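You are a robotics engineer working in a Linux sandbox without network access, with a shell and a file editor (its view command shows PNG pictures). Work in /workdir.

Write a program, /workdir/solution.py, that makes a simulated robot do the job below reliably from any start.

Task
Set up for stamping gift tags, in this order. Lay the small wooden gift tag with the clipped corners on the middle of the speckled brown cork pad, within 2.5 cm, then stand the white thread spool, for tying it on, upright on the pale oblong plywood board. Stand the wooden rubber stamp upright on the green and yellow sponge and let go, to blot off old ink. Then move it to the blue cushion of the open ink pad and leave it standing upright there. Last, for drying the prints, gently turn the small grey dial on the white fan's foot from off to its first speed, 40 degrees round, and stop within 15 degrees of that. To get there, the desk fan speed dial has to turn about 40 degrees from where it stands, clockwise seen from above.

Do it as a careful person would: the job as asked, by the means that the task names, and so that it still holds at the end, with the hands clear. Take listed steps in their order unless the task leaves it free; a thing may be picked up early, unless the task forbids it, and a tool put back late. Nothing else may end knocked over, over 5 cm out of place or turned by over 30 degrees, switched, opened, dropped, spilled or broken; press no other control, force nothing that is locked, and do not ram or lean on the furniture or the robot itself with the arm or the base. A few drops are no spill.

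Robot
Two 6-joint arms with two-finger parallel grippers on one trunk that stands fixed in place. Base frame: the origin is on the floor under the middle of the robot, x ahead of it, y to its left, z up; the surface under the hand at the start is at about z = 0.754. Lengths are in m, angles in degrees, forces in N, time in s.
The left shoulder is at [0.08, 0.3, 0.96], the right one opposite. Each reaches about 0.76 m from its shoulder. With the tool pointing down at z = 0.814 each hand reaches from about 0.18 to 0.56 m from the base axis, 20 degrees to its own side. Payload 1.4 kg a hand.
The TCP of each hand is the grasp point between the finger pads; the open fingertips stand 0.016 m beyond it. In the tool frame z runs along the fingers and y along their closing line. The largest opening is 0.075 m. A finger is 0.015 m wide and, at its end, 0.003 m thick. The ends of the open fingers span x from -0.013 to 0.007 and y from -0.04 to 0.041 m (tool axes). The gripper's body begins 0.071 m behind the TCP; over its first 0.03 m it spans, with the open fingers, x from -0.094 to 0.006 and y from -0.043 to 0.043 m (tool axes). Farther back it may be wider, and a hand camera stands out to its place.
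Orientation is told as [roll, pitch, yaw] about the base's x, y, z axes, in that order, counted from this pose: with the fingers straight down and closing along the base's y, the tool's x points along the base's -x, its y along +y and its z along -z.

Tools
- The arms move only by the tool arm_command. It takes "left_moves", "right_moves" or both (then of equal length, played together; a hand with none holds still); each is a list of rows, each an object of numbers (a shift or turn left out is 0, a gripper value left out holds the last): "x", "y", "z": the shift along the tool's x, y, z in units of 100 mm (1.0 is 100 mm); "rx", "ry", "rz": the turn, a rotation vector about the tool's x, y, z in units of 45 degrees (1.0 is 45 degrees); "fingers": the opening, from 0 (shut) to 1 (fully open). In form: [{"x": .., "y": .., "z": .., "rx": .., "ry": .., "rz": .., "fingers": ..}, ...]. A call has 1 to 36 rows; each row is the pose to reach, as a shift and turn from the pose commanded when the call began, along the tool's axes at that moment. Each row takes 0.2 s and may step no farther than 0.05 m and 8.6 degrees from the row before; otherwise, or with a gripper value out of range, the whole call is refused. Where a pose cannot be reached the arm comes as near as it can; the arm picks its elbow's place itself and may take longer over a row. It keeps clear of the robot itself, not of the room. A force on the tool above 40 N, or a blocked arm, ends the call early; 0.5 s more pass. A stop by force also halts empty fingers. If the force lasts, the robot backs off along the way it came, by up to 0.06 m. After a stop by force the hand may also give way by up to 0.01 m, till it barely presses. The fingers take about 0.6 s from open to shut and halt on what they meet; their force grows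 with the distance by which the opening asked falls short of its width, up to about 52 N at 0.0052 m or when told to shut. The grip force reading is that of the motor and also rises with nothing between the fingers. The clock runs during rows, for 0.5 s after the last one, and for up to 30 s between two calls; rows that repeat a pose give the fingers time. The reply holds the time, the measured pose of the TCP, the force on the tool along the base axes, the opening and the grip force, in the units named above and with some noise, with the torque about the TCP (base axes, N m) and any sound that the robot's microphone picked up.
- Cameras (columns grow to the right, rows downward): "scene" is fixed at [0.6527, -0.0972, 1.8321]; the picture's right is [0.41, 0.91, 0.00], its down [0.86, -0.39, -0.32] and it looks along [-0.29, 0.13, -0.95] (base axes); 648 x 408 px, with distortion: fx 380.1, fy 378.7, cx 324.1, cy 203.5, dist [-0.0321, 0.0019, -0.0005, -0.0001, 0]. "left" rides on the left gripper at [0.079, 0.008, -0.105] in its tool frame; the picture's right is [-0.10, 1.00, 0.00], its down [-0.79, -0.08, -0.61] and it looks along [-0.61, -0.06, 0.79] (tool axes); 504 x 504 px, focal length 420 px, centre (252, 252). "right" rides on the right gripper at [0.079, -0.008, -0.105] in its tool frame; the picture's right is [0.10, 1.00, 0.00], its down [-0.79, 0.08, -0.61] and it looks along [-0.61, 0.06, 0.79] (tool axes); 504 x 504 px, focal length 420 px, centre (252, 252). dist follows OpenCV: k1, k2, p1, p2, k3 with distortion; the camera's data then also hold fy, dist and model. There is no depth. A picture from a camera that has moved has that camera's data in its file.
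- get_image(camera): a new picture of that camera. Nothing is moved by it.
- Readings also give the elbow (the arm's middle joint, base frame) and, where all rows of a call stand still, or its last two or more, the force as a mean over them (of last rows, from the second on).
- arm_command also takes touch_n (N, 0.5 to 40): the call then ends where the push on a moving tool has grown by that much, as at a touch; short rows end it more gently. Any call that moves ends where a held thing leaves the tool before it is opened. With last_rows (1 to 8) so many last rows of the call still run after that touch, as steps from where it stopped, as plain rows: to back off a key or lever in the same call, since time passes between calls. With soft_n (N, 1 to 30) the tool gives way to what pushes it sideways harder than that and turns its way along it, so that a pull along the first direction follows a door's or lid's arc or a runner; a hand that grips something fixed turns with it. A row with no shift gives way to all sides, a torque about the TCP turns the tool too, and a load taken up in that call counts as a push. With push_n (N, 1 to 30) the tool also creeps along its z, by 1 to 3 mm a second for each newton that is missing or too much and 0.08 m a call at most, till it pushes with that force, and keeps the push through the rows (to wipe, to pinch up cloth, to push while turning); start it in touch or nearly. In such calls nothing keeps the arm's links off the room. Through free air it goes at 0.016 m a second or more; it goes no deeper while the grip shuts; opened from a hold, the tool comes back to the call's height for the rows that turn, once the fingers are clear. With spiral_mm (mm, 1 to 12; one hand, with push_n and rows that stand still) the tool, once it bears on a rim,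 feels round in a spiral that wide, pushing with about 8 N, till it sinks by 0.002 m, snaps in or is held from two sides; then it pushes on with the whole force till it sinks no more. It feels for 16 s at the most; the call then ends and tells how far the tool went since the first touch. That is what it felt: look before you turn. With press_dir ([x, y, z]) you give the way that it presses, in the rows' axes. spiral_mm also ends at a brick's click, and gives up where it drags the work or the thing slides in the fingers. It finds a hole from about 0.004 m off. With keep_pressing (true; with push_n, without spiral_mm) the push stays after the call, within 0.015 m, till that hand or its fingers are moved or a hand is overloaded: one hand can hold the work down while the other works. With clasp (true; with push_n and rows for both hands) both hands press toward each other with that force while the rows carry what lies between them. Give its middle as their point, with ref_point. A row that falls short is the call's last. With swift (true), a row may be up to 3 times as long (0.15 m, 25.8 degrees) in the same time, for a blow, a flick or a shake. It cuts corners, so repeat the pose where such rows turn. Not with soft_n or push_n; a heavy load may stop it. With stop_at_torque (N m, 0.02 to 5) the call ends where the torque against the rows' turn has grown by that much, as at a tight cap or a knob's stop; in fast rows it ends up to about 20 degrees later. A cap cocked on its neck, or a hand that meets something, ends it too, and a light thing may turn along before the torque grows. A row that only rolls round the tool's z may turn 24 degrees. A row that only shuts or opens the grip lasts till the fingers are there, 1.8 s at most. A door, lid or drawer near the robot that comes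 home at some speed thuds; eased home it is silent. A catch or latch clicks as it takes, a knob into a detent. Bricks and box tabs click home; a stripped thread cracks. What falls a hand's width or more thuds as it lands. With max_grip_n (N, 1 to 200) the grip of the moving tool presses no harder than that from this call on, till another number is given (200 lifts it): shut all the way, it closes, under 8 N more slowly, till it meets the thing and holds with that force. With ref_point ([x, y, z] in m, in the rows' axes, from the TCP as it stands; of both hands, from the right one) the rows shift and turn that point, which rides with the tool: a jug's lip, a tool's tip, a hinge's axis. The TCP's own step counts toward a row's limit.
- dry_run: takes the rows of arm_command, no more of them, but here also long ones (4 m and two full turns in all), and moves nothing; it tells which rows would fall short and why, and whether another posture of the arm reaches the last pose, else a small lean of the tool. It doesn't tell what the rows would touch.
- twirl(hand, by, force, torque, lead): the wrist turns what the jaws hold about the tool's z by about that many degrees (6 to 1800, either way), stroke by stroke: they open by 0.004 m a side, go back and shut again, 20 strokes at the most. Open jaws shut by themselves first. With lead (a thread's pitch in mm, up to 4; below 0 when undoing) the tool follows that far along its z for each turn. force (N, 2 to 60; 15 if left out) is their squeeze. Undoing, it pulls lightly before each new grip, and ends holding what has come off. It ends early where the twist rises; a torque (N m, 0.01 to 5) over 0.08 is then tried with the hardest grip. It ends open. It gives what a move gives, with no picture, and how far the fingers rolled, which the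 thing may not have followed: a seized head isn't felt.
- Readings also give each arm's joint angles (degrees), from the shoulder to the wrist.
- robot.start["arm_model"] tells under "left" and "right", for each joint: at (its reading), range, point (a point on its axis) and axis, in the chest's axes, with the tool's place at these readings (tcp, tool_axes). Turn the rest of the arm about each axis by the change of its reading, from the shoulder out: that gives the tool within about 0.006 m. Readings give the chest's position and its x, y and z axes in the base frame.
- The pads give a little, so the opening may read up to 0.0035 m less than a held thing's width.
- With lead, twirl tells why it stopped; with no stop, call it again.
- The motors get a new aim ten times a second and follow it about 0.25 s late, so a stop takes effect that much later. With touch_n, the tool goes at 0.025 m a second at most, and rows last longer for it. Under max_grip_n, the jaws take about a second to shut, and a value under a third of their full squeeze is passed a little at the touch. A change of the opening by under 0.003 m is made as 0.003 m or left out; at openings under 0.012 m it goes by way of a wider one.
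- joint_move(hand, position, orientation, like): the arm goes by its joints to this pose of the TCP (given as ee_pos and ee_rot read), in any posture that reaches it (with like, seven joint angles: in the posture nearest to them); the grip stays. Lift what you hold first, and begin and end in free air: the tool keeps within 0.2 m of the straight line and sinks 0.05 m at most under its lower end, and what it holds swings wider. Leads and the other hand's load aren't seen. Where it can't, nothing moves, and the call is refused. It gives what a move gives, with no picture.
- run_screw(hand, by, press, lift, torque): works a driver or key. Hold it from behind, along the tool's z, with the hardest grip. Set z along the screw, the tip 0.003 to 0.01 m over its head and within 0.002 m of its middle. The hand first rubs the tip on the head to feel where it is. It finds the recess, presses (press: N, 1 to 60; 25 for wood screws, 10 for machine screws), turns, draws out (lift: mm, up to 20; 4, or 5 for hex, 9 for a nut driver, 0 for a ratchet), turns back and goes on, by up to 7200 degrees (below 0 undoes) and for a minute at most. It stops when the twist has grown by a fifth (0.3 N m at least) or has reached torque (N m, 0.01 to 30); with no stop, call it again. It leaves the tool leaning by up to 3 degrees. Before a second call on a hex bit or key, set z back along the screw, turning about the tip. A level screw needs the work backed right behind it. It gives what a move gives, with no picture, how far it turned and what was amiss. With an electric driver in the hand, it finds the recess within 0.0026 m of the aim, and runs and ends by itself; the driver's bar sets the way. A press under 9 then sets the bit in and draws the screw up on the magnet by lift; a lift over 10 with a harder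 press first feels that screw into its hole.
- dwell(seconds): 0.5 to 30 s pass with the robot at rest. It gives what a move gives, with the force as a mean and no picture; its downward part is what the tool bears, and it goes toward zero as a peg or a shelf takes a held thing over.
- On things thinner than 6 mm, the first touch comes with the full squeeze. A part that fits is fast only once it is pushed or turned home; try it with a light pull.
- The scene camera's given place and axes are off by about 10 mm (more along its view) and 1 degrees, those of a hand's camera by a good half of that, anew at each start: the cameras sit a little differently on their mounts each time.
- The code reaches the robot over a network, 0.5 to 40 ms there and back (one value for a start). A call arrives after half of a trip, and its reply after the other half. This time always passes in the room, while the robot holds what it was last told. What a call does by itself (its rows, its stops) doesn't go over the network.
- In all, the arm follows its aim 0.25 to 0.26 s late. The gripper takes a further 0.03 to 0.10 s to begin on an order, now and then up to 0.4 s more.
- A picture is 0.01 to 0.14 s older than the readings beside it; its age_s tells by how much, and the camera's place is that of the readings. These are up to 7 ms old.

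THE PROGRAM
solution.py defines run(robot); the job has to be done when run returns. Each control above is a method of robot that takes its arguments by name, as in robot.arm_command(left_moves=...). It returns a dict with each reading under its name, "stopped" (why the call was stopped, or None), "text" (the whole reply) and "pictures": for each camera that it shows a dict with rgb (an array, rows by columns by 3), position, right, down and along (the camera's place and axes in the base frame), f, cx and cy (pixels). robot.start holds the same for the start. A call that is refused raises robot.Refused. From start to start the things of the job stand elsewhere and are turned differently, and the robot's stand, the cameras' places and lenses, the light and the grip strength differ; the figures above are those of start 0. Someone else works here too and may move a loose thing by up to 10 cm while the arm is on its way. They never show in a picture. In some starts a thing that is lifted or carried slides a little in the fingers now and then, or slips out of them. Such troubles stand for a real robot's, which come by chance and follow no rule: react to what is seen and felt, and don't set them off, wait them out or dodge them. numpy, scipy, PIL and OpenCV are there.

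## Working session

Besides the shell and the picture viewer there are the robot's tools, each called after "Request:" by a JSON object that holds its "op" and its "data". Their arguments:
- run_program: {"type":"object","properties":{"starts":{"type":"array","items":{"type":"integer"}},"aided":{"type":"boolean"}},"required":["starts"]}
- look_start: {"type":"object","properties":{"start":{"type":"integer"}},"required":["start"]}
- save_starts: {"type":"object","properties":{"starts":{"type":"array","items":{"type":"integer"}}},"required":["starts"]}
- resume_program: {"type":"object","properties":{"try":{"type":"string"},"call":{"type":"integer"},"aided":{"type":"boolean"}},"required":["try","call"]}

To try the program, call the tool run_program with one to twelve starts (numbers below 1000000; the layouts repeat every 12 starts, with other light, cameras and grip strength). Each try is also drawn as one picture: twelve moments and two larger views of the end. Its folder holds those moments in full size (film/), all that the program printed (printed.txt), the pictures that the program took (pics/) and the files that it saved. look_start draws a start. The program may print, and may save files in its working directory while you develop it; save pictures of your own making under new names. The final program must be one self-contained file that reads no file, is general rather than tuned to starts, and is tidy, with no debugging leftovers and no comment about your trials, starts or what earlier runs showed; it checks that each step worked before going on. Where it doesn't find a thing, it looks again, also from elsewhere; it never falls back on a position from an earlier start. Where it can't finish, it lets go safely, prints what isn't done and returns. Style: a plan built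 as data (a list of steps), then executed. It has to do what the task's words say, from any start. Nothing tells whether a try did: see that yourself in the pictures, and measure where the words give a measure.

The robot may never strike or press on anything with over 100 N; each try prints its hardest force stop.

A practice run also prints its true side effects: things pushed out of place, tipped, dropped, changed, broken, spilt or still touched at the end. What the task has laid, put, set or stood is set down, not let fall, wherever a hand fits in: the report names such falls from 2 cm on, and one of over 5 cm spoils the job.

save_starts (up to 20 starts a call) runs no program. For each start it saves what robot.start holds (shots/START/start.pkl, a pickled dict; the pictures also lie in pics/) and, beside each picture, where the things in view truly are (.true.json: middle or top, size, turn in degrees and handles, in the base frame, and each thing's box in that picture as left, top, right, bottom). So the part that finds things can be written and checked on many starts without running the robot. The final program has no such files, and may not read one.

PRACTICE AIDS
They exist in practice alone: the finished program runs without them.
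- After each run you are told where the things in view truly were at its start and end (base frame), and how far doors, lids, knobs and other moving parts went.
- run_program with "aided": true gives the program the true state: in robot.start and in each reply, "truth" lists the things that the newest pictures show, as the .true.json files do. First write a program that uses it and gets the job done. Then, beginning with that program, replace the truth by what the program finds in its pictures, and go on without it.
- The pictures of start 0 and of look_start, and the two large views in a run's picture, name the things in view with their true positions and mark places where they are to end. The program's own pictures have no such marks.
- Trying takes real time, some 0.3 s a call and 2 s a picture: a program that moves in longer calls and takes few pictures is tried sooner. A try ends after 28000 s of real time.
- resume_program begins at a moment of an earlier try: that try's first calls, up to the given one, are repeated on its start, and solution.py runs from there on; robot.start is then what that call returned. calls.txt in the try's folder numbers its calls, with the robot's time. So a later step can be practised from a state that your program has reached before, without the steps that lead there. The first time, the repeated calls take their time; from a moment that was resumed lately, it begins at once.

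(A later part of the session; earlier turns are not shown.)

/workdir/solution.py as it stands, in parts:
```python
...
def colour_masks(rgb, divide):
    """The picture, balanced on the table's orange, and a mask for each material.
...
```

Request:
{"op": "run_program", "data": {"starts": [1000,1001,1002,1003,1004,1005]}}

```text
start 1000: the program ran to its end; ended at 341 s after 196 calls; force stops 0; side effects: none; picture: runs/039_start1000/film.png
truly, at the start (base frame, m): plywood gift tag middle [0.454, 0.106, 0.762], turned -90.0 degrees; cork pad middle [0.391, 0.315, 0.769], turned 136.0 degrees; thread spool middle [0.288, 0.291, 0.781], turned -99.0 degrees; plywood base board middle [0.57, 0.273, 0.764], turned -92.0 degrees; rubber stamp middle [0.436, -0.181, 0.799], turned -20.0 degrees; sponge middle [0.322, 0.03, 0.776]; ink top [0.564, 0.14, 0.774], turned -90.0 degrees; desk fan speed dial middle [0.665, -0.18, 0.807], turned to 0.0 degrees (shut 0.0, open 120.0); ice-cream stick middle [0.519, 0.455, 0.806], turned -65.0 degrees; rough wood block middle [0.512, 0.478, 0.782], turned -77.0 degrees; ink pad middle [0.6, 0.14, 0.768], turned -90.0 degrees; glue gun switch middle [0.535, -0.069, 0.862], slid to 0.0 (shut 0.0, open 0.008); hot glue gun middle [0.515, -0.054, 0.81], turned 142.0 degrees; glue gun trigger middle [0.521, -0.058, 0.799], slid to -0.0 (shut 0.0, open 0.012); desk fan vanes middle [0.693, -0.18, 1.025], turned to 0.0 degrees (shut 0.0, open 180.0); desk fan middle [0.735, -0.18, 0.959], turned -90.0 degrees
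truly, at the end (base frame, m): plywood gift tag middle [0.391, 0.316, 0.78], turned -43.0 degrees; cork pad middle [0.392, 0.317, 0.769], turned 137.0 degrees; thread spool middle [0.571, 0.272, 0.79], turned 80.0 degrees; plywood base board middle [0.57, 0.273, 0.764], turned -92.0 degrees; rubber stamp middle [0.569, 0.127, 0.813], turned 92.0 degrees; sponge middle [0.322, 0.03, 0.776]; ink top [0.563, 0.141, 0.774], turned -90.0 degrees; desk fan speed dial middle [0.665, -0.18, 0.807], turned to 42.1 degrees (shut 0.0, open 120.0); ice-cream stick middle [0.519, 0.455, 0.806], turned -65.0 degrees; rough wood block middle [0.512, 0.478, 0.782], turned -77.0 degrees; art brush middle [0.68, -0.56, 0.865], turned -80.0 degrees
truly, parts that move: desk fan speed dial turns from 0 (shut) to 120 (open) degrees: 0 at the start, 0 to 42.1 on the way, 42.1 at the end; glue gun switch slides from 0 (shut) to 8 (open) mm: 0 at the start, 0 to 0 on the way, 0 at the end; glue gun trigger slides from 0 (shut) to 12 (open) mm: -0 at the start, -0 to -0 on the way, -0 at the end; desk fan vanes turns from 0 (shut) to 180 (open) degrees: 0 at the start, 0 to 38278.5 on the way, 38278.5 at the end
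Done: put the gift tag on the cork pad.
Done: put the thread spool on the plywood board.
Done: put the rubber stamp on the sponge.
Done: put the rubber stamp on the ink cushion.
Done: turn the speed dial by 40 degrees.

start 1001: the program ran to its end; ended at 323 s after 201 calls; force stops 0; side effects: none; picture: runs/039_start1001/film.png
truly, at the start (base frame, m): plywood gift tag middle [0.431, 0.083, 0.762], turned -90.0 degrees; cork pad middle [0.43, 0.283, 0.769], turned -136.0 degrees; thread spool middle [0.337, 0.231, 0.781], turned 71.0 degrees; plywood base board middle [0.578, 0.261, 0.764], turned 112.0 degrees; rubber stamp middle [0.36, -0.231, 0.799], turned -174.0 degrees; sponge middle [0.296, 0.009, 0.776]; ink top [0.552, 0.057, 0.774], turned -2.0 degrees; desk fan speed dial middle [0.665, -0.23, 0.807], turned to 0.0 degrees (shut 0.0, open 120.0); ice-cream stick middle [0.519, 0.405, 0.806], turned -65.0 degrees; drawing pin middle [0.516, 0.44, 0.81], turned -70.0 degrees; rough wood block middle [0.512, 0.428, 0.782], turned -77.0 degrees; hot glue gun middle [0.515, -0.104, 0.81], turned 142.0 degrees; glue gun trigger middle [0.521, -0.108, 0.799], slid to -0.0 (shut 0.0, open 0.012); ink pad middle [0.553, 0.093, 0.768], turned -2.0 degrees; desk fan vanes middle [0.693, -0.23, 1.025], turned to 0.0 degrees (shut 0.0, open 180.0); desk fan middle [0.735, -0.23, 0.959], turned -90.0 degrees
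truly, at the end (base frame, m): plywood gift tag middle [0.43, 0.282, 0.78], turned -116.0 degrees; cork pad middle [0.43, 0.283, 0.769], turned -136.0 degrees; thread spool middle [0.581, 0.261, 0.79], turned 45.0 degrees; plywood base board middle [0.578, 0.261, 0.764], turned 112.0 degrees; rubber stamp middle [0.552, 0.057, 0.813], turned 179.0 degrees; sponge middle [0.296, 0.009, 0.776]; ink top [0.552, 0.057, 0.774], turned -2.0 degrees; desk fan speed dial middle [0.665, -0.23, 0.807], turned to 42.9 degrees (shut 0.0, open 120.0); rough wood block middle [0.512, 0.428, 0.782], turned -77.0 degrees; ice-cream stick middle [0.519, 0.405, 0.806], turned -65.0 degrees; chequered paper vanes middle [0.53, 0.815, 0.769], its own corners [[0.421, 0.866, 0.765], [0.479, 0.706, 0.764], [0.536, 0.812, 0.765], [0.581, 0.924, 0.764]], 79% lying open; chequered pinwheel hub middle [0.53, 0.815, 0.763], turned to 0.0 degrees (shut 0.0, open 360.0)
truly, parts that move: desk fan speed dial turns from 0 (shut) to 120 (open) degrees: 0 at the start, 0 to 42.9 on the way, 42.9 at the end; glue gun trigger slides from 0 (shut) to 12 (open) mm: -0 at the start, -0 to -0 on the way, -0 at the end; desk fan vanes turns from 0 (shut) to 180 (open) degrees: 0 at the start, 0 to 34739.9 on the way, 34739.9 at the end; chequered pinwheel hub turns from 0 (shut) to 360 (open) degrees: 0 at the start, 0 to 0 on the way, 0 at the end; glue gun switch slides from 0 (shut) to 8 (open) mm: 0 at the start, 0 to 0 on the way, 0 at the end
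Done: put the gift tag on the cork pad.
Done: put the thread spool on the plywood board.
Done: put the rubber stamp on the sponge.
Done: put the rubber stamp on the ink cushion.
Done: turn the speed dial by 40 degrees.

start 1002: the program ran to its end; ended at 345 s after 218 calls; force stops 0; side effects: none; picture: runs/039_start1002/film.png
truly, at the start (base frame, m): plywood gift tag middle [0.406, 0.052, 0.762], turned -90.0 degrees; cork pad middle [0.417, 0.272, 0.769], turned -149.0 degrees; thread spool middle [0.375, 0.179, 0.781], turned 91.0 degrees; plywood base board middle [0.63, 0.251, 0.764], turned 92.0 degrees; rubber stamp middle [0.31, -0.153, 0.799], turned 66.0 degrees; sponge middle [0.26, -0.01, 0.776]; ink top [0.558, 0.031, 0.774], turned -8.0 degrees; desk fan speed dial middle [0.665, -0.23, 0.807], turned to 0.0 degrees (shut 0.0, open 120.0); ice-cream stick middle [0.519, 0.405, 0.806], turned -65.0 degrees; rough wood block middle [0.512, 0.428, 0.782], turned -77.0 degrees; hot glue gun middle [0.515, -0.104, 0.81], turned 142.0 degrees; glue gun trigger middle [0.521, -0.108, 0.799], slid to -0.0 (shut 0.0, open 0.012); ink pad middle [0.563, 0.067, 0.768], turned -8.0 degrees; desk fan vanes middle [0.693, -0.23, 1.025], turned to 0.0 degrees (shut 0.0, open 180.0); desk fan middle [0.735, -0.23, 0.959], turned -90.0 degrees; marker pen middle [0.745, 0.24, 0.769], turned -104.0 degrees
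truly, at the end (base frame, m): plywood gift tag middle [0.416, 0.278, 0.78], turned 31.0 degrees; cork pad middle [0.415, 0.275, 0.769], turned -150.0 degrees; thread spool middle [0.636, 0.25, 0.79], turned 11.0 degrees; plywood base board middle [0.63, 0.251, 0.764], turned 92.0 degrees; rubber stamp middle [0.558, 0.032, 0.813], turned -18.0 degrees; sponge middle [0.26, -0.01, 0.776]; ink top [0.558, 0.031, 0.774], turned -8.0 degrees; desk fan speed dial middle [0.665, -0.23, 0.807], turned to 42.3 degrees (shut 0.0, open 120.0); rough wood block middle [0.512, 0.428, 0.782], turned -77.0 degrees; ice-cream stick middle [0.519, 0.405, 0.806], turned -65.0 degrees; chequered paper vanes middle [0.53, 0.815, 0.769], its own corners [[0.421, 0.866, 0.765], [0.479, 0.706, 0.764], [0.536, 0.812, 0.765], [0.581, 0.924, 0.764]], 79% lying open; art brush middle [0.68, -0.61, 0.865], turned -80.0 degrees
truly, parts that move: desk fan speed dial turns from 0 (shut) to 120 (open) degrees: 0 at the start, 0 to 42.3 on the way, 42.3 at the end; glue gun trigger slides from 0 (shut) to 12 (open) mm: -0 at the start, -0 to -0 on the way, -0 at the end; desk fan vanes turns from 0 (shut) to 180 (open) degrees: 0 at the start, 0 to 36205.9 on the way, 36205.9 at the end; glue gun switch slides from 0 (shut) to 8 (open) mm: 0 at the start, 0 to 0 on the way, 0 at the end
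Done: put the gift tag on the cork pad.
Done: put the thread spool on the plywood board.
Done: put the rubber stamp on the sponge.
Done: put the rubber stamp on the ink cushion.
Done: turn the speed dial by 40 degrees.

start 1003: the program ran to its end; ended at 323 s after 195 calls; force stops 0; side effects: none; picture: runs/039_start1003/film.png
truly, at the start (base frame, m): plywood gift tag middle [0.408, 0.111, 0.762], turned -90.0 degrees; cork pad middle [0.495, 0.305, 0.769], turned -97.0 degrees; thread spool middle [0.375, 0.249, 0.781], turned 153.0 degrees; plywood base board middle [0.64, 0.301, 0.764], turned 2.0 degrees; rubber stamp middle [0.362, -0.235, 0.799], turned -49.0 degrees; sponge middle [0.29, -0.021, 0.776]; ink top [0.522, 0.108, 0.774], turned -1.0 degrees; desk fan speed dial middle [0.665, -0.18, 0.807], turned to 0.0 degrees (shut 0.0, open 120.0); ice-cream stick middle [0.519, 0.455, 0.806], turned -65.0 degrees; rough wood block middle [0.512, 0.478, 0.782], turned -77.0 degrees; ink pad middle [0.523, 0.144, 0.768], turned -1.0 degrees; hot glue gun middle [0.515, -0.054, 0.81], turned 142.0 degrees; desk fan vanes middle [0.693, -0.18, 1.025], turned to 0.0 degrees (shut 0.0, open 180.0); desk fan middle [0.735, -0.18, 0.959], turned -90.0 degrees; marker pen middle [0.745, 0.29, 0.769], turned -104.0 degrees; pin tin middle [0.775, 0.47, 0.768], turned -90.0 degrees
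truly, at the end (base frame, m): plywood gift tag middle [0.494, 0.307, 0.78], turned -97.0 degrees; cork pad middle [0.493, 0.306, 0.769], turned -97.0 degrees; thread spool middle [0.639, 0.299, 0.79], turned -165.0 degrees; plywood base board middle [0.64, 0.301, 0.764], turned 2.0 degrees; rubber stamp middle [0.52, 0.106, 0.813], turned 0.0 degrees; sponge middle [0.29, -0.021, 0.776]; ink top [0.522, 0.108, 0.774], turned -1.0 degrees; desk fan speed dial middle [0.665, -0.18, 0.807], turned to 43.4 degrees (shut 0.0, open 120.0); ice-cream stick middle [0.519, 0.455, 0.806], turned -65.0 degrees; rough wood block middle [0.512, 0.478, 0.782], turned -77.0 degrees; art brush middle [0.68, -0.56, 0.865], turned -80.0 degrees; chequered paper vanes middle [0.53, 0.865, 0.769], its own corners [[0.421, 0.916, 0.765], [0.479, 0.756, 0.764], [0.536, 0.862, 0.765], [0.581, 0.974, 0.764]], 79% lying open
truly, parts that move: desk fan speed dial turns from 0 (shut) to 120 (open) degrees: 0 at the start, 0 to 43.4 on the way, 43.4 at the end; desk fan vanes turns from 0 (shut) to 180 (open) degrees: 0 at the start, 0 to 36382.9 on the way, 36382.9 at the end; glue gun trigger slides from 0 (shut) to 12 (open) mm: -0 at the start, -0 to -0 on the way, -0 at the end; glue gun switch slides from 0 (shut) to 8 (open) mm: 0 at the start, 0 to 0 on the way, 0 at the end
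Done: put the gift tag on the cork pad.
Done: put the thread spool on the plywood board.
Done: put the rubber stamp on the sponge.
Done: put the rubber stamp on the ink cushion.
Done: turn the speed dial by 40 degrees.

start 1004: the program ran to its end; ended at 319 s after 196 calls; force stops 0; side effects: none; picture: runs/039_start1004/film.png
truly, at the start (base frame, m): plywood gift tag middle [0.431, 0.106, 0.762], turned -90.0 degrees; cork pad middle [0.418, 0.305, 0.769], turned 157.0 degrees; thread spool middle [0.365, 0.138, 0.781], turned 77.0 degrees; plywood base board middle [0.561, 0.315, 0.764], turned -179.0 degrees; rubber stamp middle [0.417, -0.249, 0.799], turned -57.0 degrees; sponge middle [0.237, -0.028, 0.776]; ink top [0.585, 0.157, 0.774], turned -111.0 degrees; desk fan speed dial middle [0.665, -0.18, 0.807], turned to 0.0 degrees (shut 0.0, open 120.0); ice-cream stick middle [0.519, 0.455, 0.806], turned -65.0 degrees; rough wood block middle [0.512, 0.478, 0.782], turned -77.0 degrees; ink pad middle [0.619, 0.144, 0.768], turned -111.0 degrees; hot glue gun middle [0.515, -0.054, 0.81], turned 142.0 degrees; desk fan vanes middle [0.693, -0.18, 1.025], turned to 0.0 degrees (shut 0.0, open 180.0); desk fan middle [0.735, -0.18, 0.959], turned -90.0 degrees; marker pen middle [0.745, 0.29, 0.769], turned -104.0 degrees; art brush middle [0.68, -0.56, 0.865], turned -80.0 degrees
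truly, at the end (base frame, m): plywood gift tag middle [0.42, 0.307, 0.78], turned -23.0 degrees; cork pad middle [0.418, 0.305, 0.769], turned 157.0 degrees; thread spool middle [0.562, 0.317, 0.79], turned -21.0 degrees; plywood base board middle [0.561, 0.315, 0.764], turned -179.0 degrees; rubber stamp middle [0.583, 0.154, 0.813], turned 70.0 degrees; sponge middle [0.236, -0.027, 0.776]; ink top [0.585, 0.157, 0.774], turned -111.0 degrees; desk fan speed dial middle [0.665, -0.18, 0.807], turned to 43.1 degrees (shut 0.0, open 120.0); rough wood block middle [0.512, 0.478, 0.782], turned -77.0 degrees; ice-cream stick middle [0.519, 0.455, 0.806], turned -65.0 degrees; art brush middle [0.68, -0.56, 0.865], turned -80.0 degrees; chequered paper vanes middle [0.53, 0.865, 0.769], its own corners [[0.421, 0.916, 0.765], [0.479, 0.756, 0.764], [0.536, 0.862, 0.765], [0.581, 0.974, 0.764]], 79% lying open
truly, parts that move: desk fan speed dial turns from 0 (shut) to 120 (open) degrees: 0 at the start, 0 to 43.1 on the way, 43.1 at the end; desk fan vanes turns from 0 (shut) to 180 (open) degrees: 0 at the start, 0 to 37596.1 on the way, 37596.1 at the end; glue gun switch slides from 0 (shut) to 8 (open) mm: 0 at the start, 0 to 0 on the way, 0 at the end; glue gun trigger slides from 0 (shut) to 12 (open) mm: -0 at the start, -0 to -0 on the way, -0 at the end; chequered pinwheel hub turns from 0 (shut) to 360 (open) degrees: 0 at the start, 0 to 0 on the way, 0 at the end
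Done: put the gift tag on the cork pad.
Done: put the thread spool on the plywood board.
Done: put the rubber stamp on the sponge.
Done: put the rubber stamp on the ink cushion.
Done: turn the speed dial by 40 degrees.

start 1005: the program ran to its end; ended at 300 s after 190 calls; force stops 0; side effects: none; picture: runs/039_start1005/film.png
truly, at the start (base frame, m): plywood gift tag middle [0.476, 0.137, 0.762], turned -90.0 degrees; cork pad middle [0.446, 0.32, 0.769], turned -85.0 degrees; thread spool middle [0.369, 0.186, 0.781], turned 32.0 degrees; plywood base board middle [0.584, 0.295, 0.764], turned 141.0 degrees; rubber stamp middle [0.294, -0.066, 0.799], turned 173.0 degrees; sponge middle [0.289, 0.031, 0.776]; ink top [0.599, 0.108, 0.775], turned -75.0 degrees; desk fan speed dial middle [0.665, -0.18, 0.807], turned to 0.0 degrees (shut 0.0, open 120.0); ice-cream stick middle [0.519, 0.455, 0.806], turned -65.0 degrees; rough wood block middle [0.512, 0.478, 0.782], turned -77.0 degrees; hot glue gun middle [0.515, -0.054, 0.81], turned 142.0 degrees; ink pad middle [0.634, 0.117, 0.771], turned -75.0 degrees; desk fan vanes middle [0.693, -0.18, 1.025], turned to 0.0 degrees (shut 0.0, open 180.0); desk fan middle [0.735, -0.18, 0.959], turned -90.0 degrees; marker pen middle [0.745, 0.29, 0.769], turned -104.0 degrees; art brush middle [0.68, -0.56, 0.865], turned -80.0 degrees
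truly, at the end (base frame, m): plywood gift tag middle [0.446, 0.319, 0.78], turned -85.0 degrees; cork pad middle [0.446, 0.32, 0.769], turned -85.0 degrees; thread spool middle [0.586, 0.296, 0.79], turned 24.0 degrees; plywood base board middle [0.584, 0.295, 0.764], turned 141.0 degrees; rubber stamp middle [0.599, 0.112, 0.814], turned 106.0 degrees; sponge middle [0.289, 0.031, 0.776]; ink top [0.599, 0.108, 0.775], turned -75.0 degrees; desk fan speed dial middle [0.665, -0.18, 0.807], turned to 43.3 degrees (shut 0.0, open 120.0); ice-cream stick middle [0.519, 0.455, 0.806], turned -65.0 degrees; rough wood block middle [0.512, 0.478, 0.782], turned -77.0 degrees; art brush middle [0.68, -0.56, 0.865], turned -80.0 degrees
truly, parts that move: desk fan speed dial turns from 0 (shut) to 120 (open) degrees: 0 at the start, 0 to 43.3 on the way, 43.3 at the end; desk fan vanes turns from 0 (shut) to 180 (open) degrees: 0 at the start, 0 to 34386 on the way, 34386 at the end; glue gun switch slides from 0 (shut) to 8 (open) mm: 0 at the start, 0 to 0 on the way, 0 at the end; glue gun trigger slides from 0 (shut) to 12 (open) mm: -0 at the start, -0 to -0 on the way, -0 at the end
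Done: put the gift tag on the cork pad.
Done: put the thread spool on the plywood board.
Done: put the rubber stamp on the sponge.
Done: put the rubber stamp on the ink cushion.
Done: turn the speed dial by 40 degrees.
```

View /workdir/runs/039_start1000/film.png

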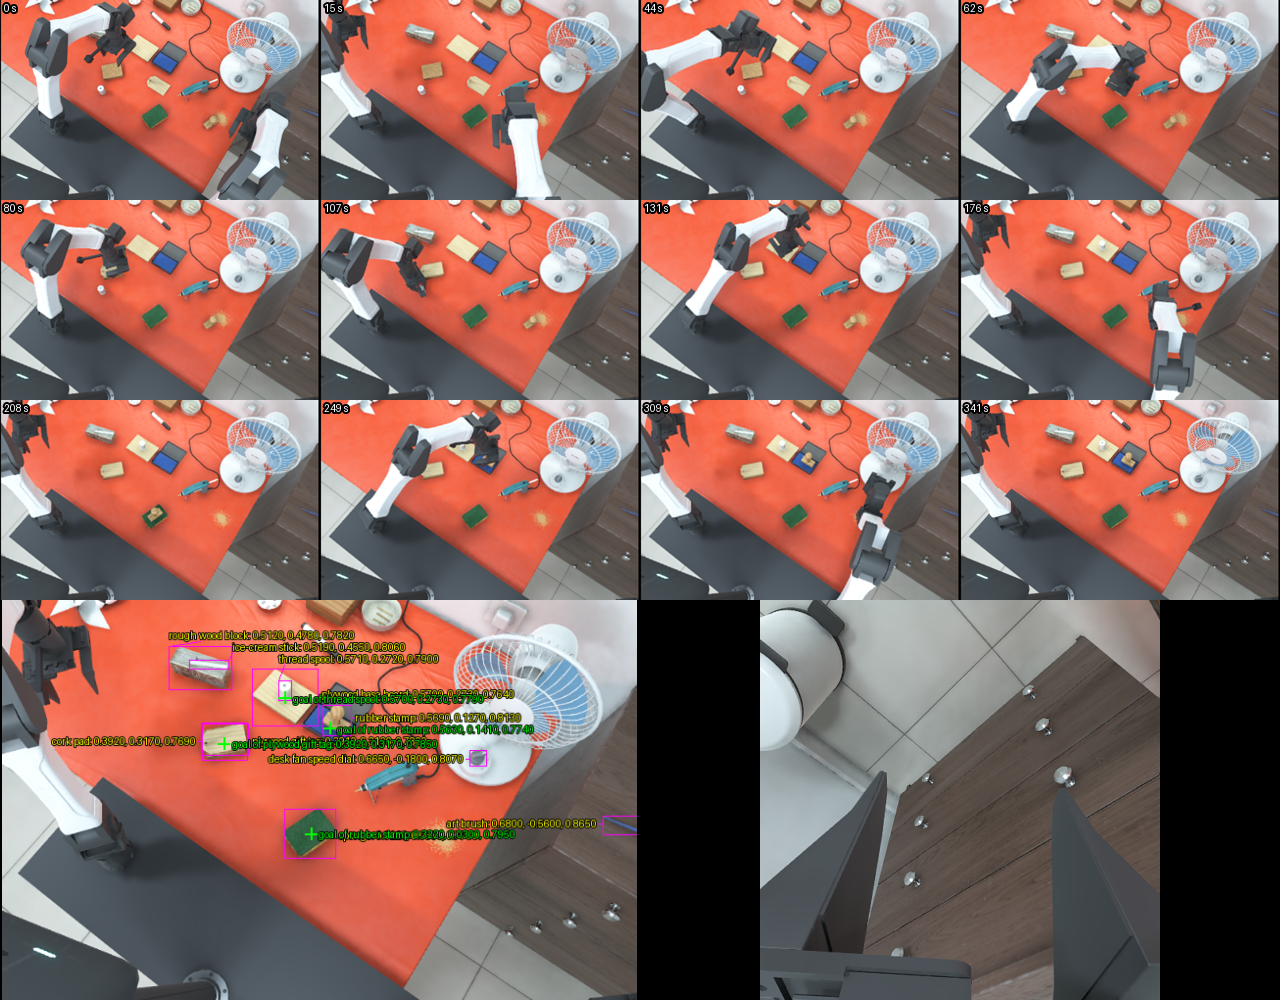

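Request:
{"op": "run_program", "data": {"starts": [1006,1007,1008,1009,1010,1011]}}

```text
start 1006: the program ran to its end; ended at 337 s after 204 calls; force stops 0; side effects: none; picture: runs/040_start1006/film.png
truly, at the start (base frame, m): plywood gift tag middle [0.507, 0.093, 0.762], turned -90.0 degrees; cork pad middle [0.478, 0.26, 0.769], turned 125.0 degrees; thread spool middle [0.28, 0.125, 0.781], turned 34.0 degrees; plywood base board middle [0.662, 0.262, 0.764], turned 160.0 degrees; rubber stamp middle [0.338, -0.194, 0.799], turned 85.0 degrees; sponge middle [0.307, -0.036, 0.776]; ink top [0.754, 0.079, 0.778], turned 71.0 degrees; desk fan speed dial middle [0.715, -0.23, 0.807], turned to 0.0 degrees (shut 0.0, open 120.0); ice-cream stick middle [0.569, 0.405, 0.806], turned -65.0 degrees; rough wood block middle [0.562, 0.428, 0.782], turned -77.0 degrees; hot glue gun middle [0.563, -0.089, 0.81], turned 162.0 degrees; glue gun trigger middle [0.569, -0.091, 0.799], slid to -0.0 (shut 0.0, open 0.012); desk fan vanes middle [0.743, -0.23, 1.025], turned to 0.0 degrees (shut 0.0, open 180.0); desk fan middle [0.785, -0.23, 0.959], turned -90.0 degrees; ink pad middle [0.72, 0.09, 0.772], turned 71.0 degrees; marker pen middle [0.795, 0.24, 0.769], turned -104.0 degrees
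truly, at the end (base frame, m): plywood gift tag middle [0.481, 0.259, 0.78], turned -55.0 degrees; cork pad middle [0.478, 0.26, 0.769], turned 125.0 degrees; thread spool middle [0.664, 0.266, 0.79], turned 148.0 degrees; plywood base board middle [0.662, 0.262, 0.764], turned 160.0 degrees; rubber stamp middle [0.762, 0.087, 0.817], turned -95.0 degrees; sponge middle [0.306, -0.035, 0.776]; ink top [0.758, 0.08, 0.778], turned 70.0 degrees; desk fan speed dial middle [0.715, -0.23, 0.807], turned to 42.8 degrees (shut 0.0, open 120.0); rough wood block middle [0.562, 0.428, 0.782], turned -77.0 degrees; ice-cream stick middle [0.569, 0.405, 0.806], turned -65.0 degrees
truly, parts that move: desk fan speed dial turns from 0 (shut) to 120 (open) degrees: 0 at the start, 0 to 42.8 on the way, 42.8 at the end; glue gun trigger slides from 0 (shut) to 12 (open) mm: -0 at the start, -0 to -0 on the way, -0 at the end; desk fan vanes turns from 0 (shut) to 180 (open) degrees: 0 at the start, 0 to 38379.6 on the way, 38379.6 at the end; glue gun switch slides from 0 (shut) to 8 (open) mm: 0 at the start, 0 to 0 on the way, 0 at the end
Done: put the gift tag on the cork pad.
Done: put the thread spool on the plywood board.
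Done: put the rubber stamp on the sponge.
Done: put the rubber stamp on the ink cushion.
Done: turn the speed dial by 40 degrees.

start 1007: the program ran to its end; ended at 320 s after 199 calls; force stops 0; side effects: none; picture: runs/040_start1007/film.png
truly, at the start (base frame, m): plywood gift tag middle [0.409, 0.138, 0.762], turned -90.0 degrees; cork pad middle [0.432, 0.291, 0.769], turned -173.0 degrees; thread spool middle [0.335, 0.27, 0.781], turned -138.0 degrees; plywood base board middle [0.564, 0.273, 0.764], turned 92.0 degrees; rubber stamp middle [0.349, -0.172, 0.799], turned 108.0 degrees; sponge middle [0.309, -0.043, 0.776]; ink top [0.576, 0.105, 0.774], turned 92.0 degrees; desk fan speed dial middle [0.665, -0.18, 0.807], turned to 0.0 degrees (shut 0.0, open 120.0); rough wood block middle [0.512, 0.478, 0.782], turned -77.0 degrees; ink pad middle [0.54, 0.104, 0.768], turned 92.0 degrees; hot glue gun middle [0.515, -0.054, 0.81], turned 142.0 degrees; desk fan vanes middle [0.693, -0.18, 1.025], turned to 0.0 degrees (shut 0.0, open 180.0); desk fan middle [0.735, -0.18, 0.959], turned -90.0 degrees; marker pen middle [0.745, 0.29, 0.769], turned -104.0 degrees; art brush middle [0.68, -0.56, 0.865], turned -80.0 degrees; pin tin middle [0.775, 0.47, 0.768], turned -90.0 degrees
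truly, at the end (base frame, m): plywood gift tag middle [0.436, 0.29, 0.78], turned 6.0 degrees; cork pad middle [0.433, 0.292, 0.769], turned -174.0 degrees; thread spool middle [0.565, 0.274, 0.79], turned 115.0 degrees; plywood base board middle [0.564, 0.273, 0.764], turned 92.0 degrees; rubber stamp middle [0.575, 0.108, 0.813], turned 92.0 degrees; sponge middle [0.309, -0.042, 0.776]; ink top [0.576, 0.105, 0.774], turned 92.0 degrees; desk fan speed dial middle [0.665, -0.18, 0.807], turned to 42.3 degrees (shut 0.0, open 120.0); ice-cream stick middle [0.519, 0.455, 0.806], turned -65.0 degrees; rough wood block middle [0.512, 0.478, 0.782], turned -77.0 degrees; art brush middle [0.68, -0.56, 0.865], turned -80.0 degrees; chequered paper vanes middle [0.53, 0.865, 0.769], its own corners [[0.421, 0.916, 0.765], [0.479, 0.756, 0.764], [0.536, 0.862, 0.765], [0.581, 0.974, 0.764]], 79% lying open
truly, parts that move: desk fan speed dial turns from 0 (shut) to 120 (open) degrees: 0 at the start, 0 to 42.3 on the way, 42.3 at the end; desk fan vanes turns from 0 (shut) to 180 (open) degrees: 0 at the start, 0 to 34815.7 on the way, 34815.7 at the end; glue gun trigger slides from 0 (shut) to 12 (open) mm: -0 at the start, -0 to -0 on the way, -0 at the end; glue gun switch slides from 0 (shut) to 8 (open) mm: 0 at the start, 0 to 0 on the way, 0 at the end; chequered pinwheel hub turns from 0 (shut) to 360 (open) degrees: 0 at the start, 0 to 0 on the way, 0 at the end
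Done: put the gift tag on the cork pad.
Done: put the thread spool on the plywood board.
Done: put the rubber stamp on the sponge.
Done: put the rubber stamp on the ink cushion.
Done: turn the speed dial by 40 degrees.

start 1008: the program ran to its end; ended at 319 s after 187 calls; force stops 0; side effects: none; picture: runs/040_start1008/film.png
truly, at the start (base frame, m): plywood gift tag middle [0.442, 0.158, 0.762], turned -90.0 degrees; cork pad middle [0.407, 0.273, 0.769], turned -99.0 degrees; thread spool middle [0.267, 0.217, 0.781], turned -157.0 degrees; plywood base board middle [0.637, 0.373, 0.764], turned 75.0 degrees; rubber stamp middle [0.269, -0.205, 0.799], turned -136.0 degrees; sponge middle [0.279, -0.114, 0.776]; ink top [0.705, 0.174, 0.774], turned 117.0 degrees; desk fan speed dial middle [0.665, -0.18, 0.807], turned to 0.0 degrees (shut 0.0, open 120.0); ice-cream stick middle [0.519, 0.455, 0.806], turned -65.0 degrees; rough wood block middle [0.512, 0.478, 0.782], turned -77.0 degrees; glue gun switch middle [0.535, -0.069, 0.862], slid to 0.0 (shut 0.0, open 0.008); hot glue gun middle [0.515, -0.054, 0.81], turned 142.0 degrees; ink pad middle [0.673, 0.158, 0.768], turned 117.0 degrees; desk fan vanes middle [0.693, -0.18, 1.025], turned to 0.0 degrees (shut 0.0, open 180.0); desk fan middle [0.735, -0.18, 0.959], turned -90.0 degrees; marker pen middle [0.745, 0.29, 0.769], turned -104.0 degrees
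truly, at the end (base frame, m): plywood gift tag middle [0.406, 0.273, 0.78], turned 81.0 degrees; cork pad middle [0.407, 0.273, 0.769], turned -99.0 degrees; thread spool middle [0.639, 0.376, 0.79], turned -42.0 degrees; plywood base board middle [0.637, 0.373, 0.764], turned 75.0 degrees; rubber stamp middle [0.698, 0.173, 0.813], turned -63.0 degrees; sponge middle [0.276, -0.112, 0.776]; ink top [0.707, 0.173, 0.774], turned 117.0 degrees; desk fan speed dial middle [0.665, -0.18, 0.807], turned to 42.8 degrees (shut 0.0, open 120.0); rough wood block middle [0.512, 0.478, 0.782], turned -77.0 degrees; ice-cream stick middle [0.519, 0.455, 0.806], turned -65.0 degrees
truly, parts that move: desk fan speed dial turns from 0 (shut) to 120 (open) degrees: 0 at the start, 0 to 42.8 on the way, 42.8 at the end; glue gun switch slides from 0 (shut) to 8 (open) mm: 0 at the start, 0 to 0 on the way, 0 at the end; desk fan vanes turns from 0 (shut) to 180 (open) degrees: 0 at the start, 0 to 32869.2 on the way, 32869.2 at the end; glue gun trigger slides from 0 (shut) to 12 (open) mm: -0 at the start, -0 to -0 on the way, -0 at the end
Done: put the gift tag on the cork pad.
Done: put the thread spool on the plywood board.
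Done: put the rubber stamp on the sponge.
Done: put the rubber stamp on the ink cushion.
Done: turn the speed dial by 40 degrees.

start 1009: the program ran to its end; ended at 338 s after 211 calls; force stops 0; side effects: none; picture: runs/040_start1009/film.png
truly, at the start (base frame, m): plywood gift tag middle [0.417, 0.131, 0.762], turned -90.0 degrees; cork pad middle [0.436, 0.242, 0.769], turned 4.0 degrees; thread spool middle [0.216, 0.165, 0.781], turned 107.0 degrees; plywood base board middle [0.638, 0.303, 0.764], turned 102.0 degrees; rubber stamp middle [0.4, -0.272, 0.799], turned -131.0 degrees; sponge middle [0.318, -0.083, 0.776]; ink top [0.64, 0.158, 0.774], turned 163.0 degrees; desk fan speed dial middle [0.665, -0.18, 0.807], turned to 0.0 degrees (shut 0.0, open 120.0); ice-cream stick middle [0.519, 0.455, 0.806], turned -65.0 degrees; rough wood block middle [0.512, 0.478, 0.782], turned -77.0 degrees; hot glue gun middle [0.515, -0.054, 0.81], turned 142.0 degrees; ink pad middle [0.63, 0.123, 0.768], turned 163.0 degrees; desk fan vanes middle [0.693, -0.18, 1.025], turned to 0.0 degrees (shut 0.0, open 180.0); desk fan middle [0.735, -0.18, 0.959], turned -90.0 degrees; marker pen middle [0.745, 0.29, 0.769], turned -104.0 degrees; art brush middle [0.68, -0.56, 0.865], turned -80.0 degrees
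truly, at the end (base frame, m): plywood gift tag middle [0.436, 0.241, 0.78], turned 4.0 degrees; cork pad middle [0.436, 0.242, 0.769], turned 4.0 degrees; thread spool middle [0.644, 0.303, 0.79], turned -179.0 degrees; plywood base board middle [0.64, 0.303, 0.764], turned 102.0 degrees; rubber stamp middle [0.64, 0.157, 0.813], turned 163.0 degrees; sponge middle [0.318, -0.082, 0.776]; ink top [0.641, 0.158, 0.774], turned 163.0 degrees; desk fan speed dial middle [0.665, -0.18, 0.807], turned to 40.9 degrees (shut 0.0, open 120.0); rough wood block middle [0.512, 0.478, 0.782], turned -77.0 degrees; ice-cream stick middle [0.519, 0.455, 0.806], turned -65.0 degrees; art brush middle [0.68, -0.56, 0.865], turned -80.0 degrees
truly, parts that move: desk fan speed dial turns from 0 (shut) to 120 (open) degrees: 0 at the start, 0 to 42.7 on the way, 40.9 at the end; desk fan vanes turns from 0 (shut) to 180 (open) degrees: 0 at the start, 0 to 35346.5 on the way, 35346.5 at the end; glue gun trigger slides from 0 (shut) to 12 (open) mm: -0 at the start, -0 to -0 on the way, -0 at the end; glue gun switch slides from 0 (shut) to 8 (open) mm: 0 at the start, 0 to 0 on the way, 0 at the end
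Done: put the gift tag on the cork pad.
Done: put the thread spool on the plywood board.
Done: put the rubber stamp on the sponge.
Done: put the rubber stamp on the ink cushion.
Done: turn the speed dial by 40 degrees.

start 1010: the program ran to its end; ended at 338 s after 198 calls; force stops 0; side effects: none; picture: runs/040_start1010/film.png
truly, at the start (base frame, m): plywood gift tag middle [0.454, 0.093, 0.762], turned -90.0 degrees; cork pad middle [0.413, 0.2, 0.769], turned 67.0 degrees; thread spool middle [0.264, 0.178, 0.781], turned 34.0 degrees; plywood base board middle [0.584, 0.312, 0.764], turned -16.0 degrees; rubber stamp middle [0.409, -0.193, 0.799], turned 100.0 degrees; sponge middle [0.276, 0.05, 0.776]; ink top [0.625, 0.116, 0.774], turned -3.0 degrees; desk fan speed dial middle [0.665, -0.18, 0.807], turned to 0.0 degrees (shut 0.0, open 120.0); ice-cream stick middle [0.519, 0.455, 0.806], turned -65.0 degrees; rough wood block middle [0.512, 0.478, 0.782], turned -77.0 degrees; hot glue gun middle [0.515, -0.054, 0.81], turned 142.0 degrees; ink pad middle [0.627, 0.152, 0.768], turned -3.0 degrees; desk fan vanes middle [0.693, -0.18, 1.025], turned to 0.0 degrees (shut 0.0, open 180.0); desk fan middle [0.735, -0.18, 0.959], turned -90.0 degrees; marker pen middle [0.745, 0.29, 0.769], turned -104.0 degrees; art brush middle [0.68, -0.56, 0.865], turned -80.0 degrees
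truly, at the end (base frame, m): plywood gift tag middle [0.412, 0.2, 0.78], turned -114.0 degrees; cork pad middle [0.411, 0.201, 0.769], turned 66.0 degrees; thread spool middle [0.586, 0.313, 0.79], turned 117.0 degrees; plywood base board middle [0.584, 0.312, 0.764], turned -16.0 degrees; rubber stamp middle [0.624, 0.119, 0.813], turned -2.0 degrees; sponge middle [0.276, 0.05, 0.776]; ink top [0.626, 0.116, 0.774], turned -3.0 degrees; desk fan speed dial middle [0.665, -0.18, 0.807], turned to 42.9 degrees (shut 0.0, open 120.0); rough wood block middle [0.512, 0.478, 0.782], turned -77.0 degrees; ice-cream stick middle [0.519, 0.455, 0.806], turned -65.0 degrees; art brush middle [0.68, -0.56, 0.865], turned -80.0 degrees
truly, parts that move: desk fan speed dial turns from 0 (shut) to 120 (open) degrees: 0 at the start, 0 to 42.9 on the way, 42.9 at the end; desk fan vanes turns from 0 (shut) to 180 (open) degrees: 0 at the start, 0 to 34158.5 on the way, 34158.5 at the end; glue gun switch slides from 0 (shut) to 8 (open) mm: 0 at the start, 0 to 0 on the way, 0 at the end; glue gun trigger slides from 0 (shut) to 12 (open) mm: -0 at the start, -0 to -0 on the way, -0 at the end
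Done: put the gift tag on the cork pad.
Done: put the thread spool on the plywood board.
Done: put the rubber stamp on the sponge.
Done: put the rubber stamp on the ink cushion.
Done: turn the speed dial by 40 degrees.

start 1011: the program ran to its end; ended at 329 s after 202 calls; force stops 0; side effects: none; picture: runs/040_start1011/film.png
truly, at the start (base frame, m): plywood gift tag middle [0.411, 0.097, 0.762], turned -90.0 degrees; cork pad middle [0.45, 0.293, 0.769], turned 51.0 degrees; thread spool middle [0.355, 0.298, 0.781], turned -55.0 degrees; plywood base board middle [0.636, 0.356, 0.764], turned 86.0 degrees; rubber stamp middle [0.338, -0.234, 0.799], turned -175.0 degrees; sponge middle [0.236, -0.067, 0.776]; ink top [0.55, 0.124, 0.774], turned -91.0 degrees; desk fan speed dial middle [0.665, -0.18, 0.807], turned to 0.0 degrees (shut 0.0, open 120.0); ice-cream stick middle [0.519, 0.455, 0.806], turned -65.0 degrees; rough wood block middle [0.512, 0.478, 0.782], turned -77.0 degrees; ink pad middle [0.586, 0.123, 0.768], turned -91.0 degrees; hot glue gun middle [0.515, -0.054, 0.81], turned 142.0 degrees; desk fan vanes middle [0.693, -0.18, 1.025], turned to 0.0 degrees (shut 0.0, open 180.0); desk fan middle [0.735, -0.18, 0.959], turned -90.0 degrees; marker pen middle [0.745, 0.29, 0.769], turned -104.0 degrees; art brush middle [0.68, -0.56, 0.865], turned -80.0 degrees
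truly, at the end (base frame, m): plywood gift tag middle [0.45, 0.295, 0.78], turned 51.0 degrees; cork pad middle [0.449, 0.294, 0.769], turned 51.0 degrees; thread spool middle [0.638, 0.358, 0.79], turned -59.0 degrees; plywood base board middle [0.636, 0.356, 0.764], turned 86.0 degrees; rubber stamp middle [0.542, 0.123, 0.813], turned 87.0 degrees; sponge middle [0.236, -0.069, 0.776]; ink top [0.55, 0.124, 0.774], turned -91.0 degrees; desk fan speed dial middle [0.665, -0.18, 0.807], turned to 42.2 degrees (shut 0.0, open 120.0); rough wood block middle [0.512, 0.478, 0.782], turned -77.0 degrees; ice-cream stick middle [0.519, 0.455, 0.806], turned -65.0 degrees; art brush middle [0.68, -0.56, 0.865], turned -80.0 degrees
truly, parts that move: desk fan speed dial turns from 0 (shut) to 120 (open) degrees: 0 at the start, 0 to 42.2 on the way, 42.2 at the end; desk fan vanes turns from 0 (shut) to 180 (open) degrees: 0 at the start, 0 to 36130.1 on the way, 36130.1 at the end; glue gun switch slides from 0 (shut) to 8 (open) mm: 0 at the start, 0 to 0 on the way, 0 at the end; glue gun trigger slides from 0 (shut) to 12 (open) mm: -0 at the start, -0 to -0 on the way, -0 at the end
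Done: put the gift tag on the cork pad.
Done: put the thread spool on the plywood board.
Done: put the rubber stamp on the sponge.
Done: put the rubber stamp on the ink cushion.
Done: turn the speed dial by 40 degrees.
```

```bash
cd /workdir && ls runs/040_start1009 && ls runs/040_start1009/pics | grep png | tr '\n' ' ' && echo && tail -62 runs/040_start1009/calls.txt | cut -c1-110 | awk 'NR%1==0' | head -64
```

```text
calls.txt
film
film.png
pics
printed.txt
solution.py
000_left.png 000_right.png 000_scene.png 004_scene.png 007_right.png 009_right.png 011_right.png 014_right.png 018_left.png 020_left.png 023_left.png 025_left.png 029_left.png 033_left.png 036_left.png 047_left.png 051_left.png 056_left.png 069_left.png 073_left.png 077_left.png 080_left.png 084_left.png 089_left.png 093_left.png 095_left.png 113_left.png 118_right.png 122_right.png 125_right.png 130_right.png 133_right.png 135_right.png 147_right.png 152_left.png 157_left.png 160_left.png 165_left.png 168_left.png 172_left.png 181_left.png 185_right.png 188_right.png 190_right.png 199_right.png 214_right.png 227_right.png 245_right.png 247_scene.png 
150 247.3 s arm_command
151 247.3 s get_image
152 253.2 s arm_command
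153 257.4 s arm_command
154 257.4 s get_image
155 259.9 s arm_command
156 261.1 s arm_command
157 261.1 s get_image
158 264.0 s arm_command
159 264.0 s get_image
160 265.4 s arm_command
161 269.2 s arm_command
162 270.3 s arm_command
163 272.4 s arm_command
164 273.6 s arm_command
165 274.7 s arm_command
166 275.8 s arm_command
167 275.8 s get_image
168 277.6 s arm_command
169 278.7 s arm_command
170 280.1 s arm_command
171 281.2 s arm_command
172 282.3 s arm_command
173 283.4 s arm_command
174 285.1 s arm_command
175 286.7 s arm_command
176 288.0 s arm_command
177 289.7 s arm_command
178 291.4 s arm_command
179 292.6 s arm_command
180 293.7 s arm_command
181 293.7 s get_image
182 295.5 s arm_command
183 296.6 s arm_command
184 297.7 s arm_command
185 299.1 s arm_command
186 300.2 s arm_command
187 302.3 s arm_command
188 303.8 s arm_command
189 305.1 s arm_command
190 306.7 s arm_command
191 308.4 s arm_command
192 309.5 s arm_command
193 309.5 s get_image
194 311.3 s arm_command
195 312.4 s arm_command
196 313.6 s arm_command
197 314.9 s arm_command
198 316.0 s arm_command
199 317.9 s arm_command
200 319.5 s arm_command
201 320.8 s arm_command
202 322.5 s arm_command
203 323.6 s arm_command
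204 325.3 s arm_command
205 326.9 s arm_command
206 328.2 s arm_command
207 332.0 s arm_command
208 333.1 s arm_command
209 333.1 s get_image
210 338.2 s arm_command
211 338.2 s get_image
```

```bash
cd /workdir && cat > dev/spongeshots.py <<'EOF'
import sys, glob, cv2, numpy as np
sys.dont_write_bytecode = True
sys.path.insert(0, '/workdir')
import solution as S
tiles = []
for d in sorted(sum((glob.glob(f'/workdir/runs/{r}_*') for r in sys.argv[1:]), [])):
    scored = []
    for p in sorted(glob.glob(d + '/pics/*_left.png') + glob.glob(d + '/pics/*_right.png')):
        im = cv2.imread(p); _, m = S.colour_masks(im[..., ::-1], 1.42)
        g = cv2.morphologyEx(np.uint8(m['green']), cv2.MORPH_OPEN, np.ones((7, 7)))
        if g.sum() < 5000: continue
        hull = np.zeros_like(g); cv2.fillConvexPoly(hull, cv2.convexHull(cv2.findNonZero(g)), 1)
        hull = cv2.erode(hull, np.ones((15, 15)))
        scored.append(((hull & m['wood']).sum() / max(1, hull.sum()), g.sum(), p))
    best = max((s for s in scored if s[0] > 0.1), key=lambda s: s[1], default=None)
    im = cv2.resize(cv2.imread(best[2]), (300, 300)) if best else np.zeros((300, 300, 3), np.uint8)
    cv2.putText(im, d.split('start')[-1] + ' ' + (best[2].split('/')[-1][:-4] if best else ''), (5, 290), 0, .6, (255, 255, 255), 2)
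    tiles.append(im)
while len(tiles) % 4: tiles.append(tiles[0] * 0)
cv2.imwrite('/workdir/v/a.png', np.vstack([np.hstack(tiles[i:i + 4]) for i in range(0, len(tiles), 4)]))
EOF
python3 dev/spongeshots.py 039 040
```

```text
(no output)
```

View /workdir/v/a.png

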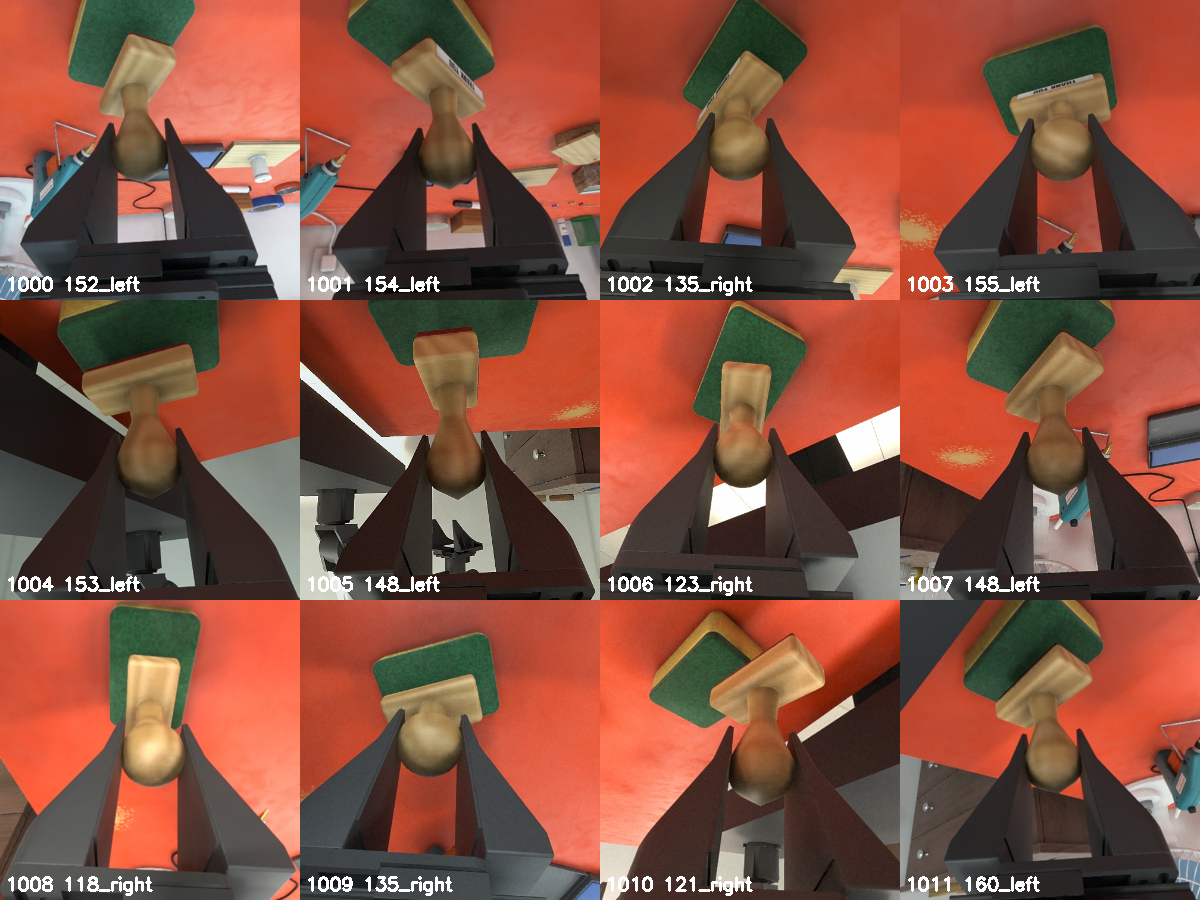

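```bash
cd /workdir && sed -i "s/        if g.sum() < 5000: continue/        if g.sum() < 3000 or (im[300:380, 165:195].max(axis=2) < 110).mean() > 0.5 and (im[300:380, 310:335].max(axis=2) < 110).mean() > 0.5 and not m['green'][300:380, 165:335].any(): continue/; s/key=lambda s: s\[1\]/key=lambda s: s[0]/" dev/spongeshots.py && python3 dev/spongeshots.py 039 040
```

```text
(no output)
```

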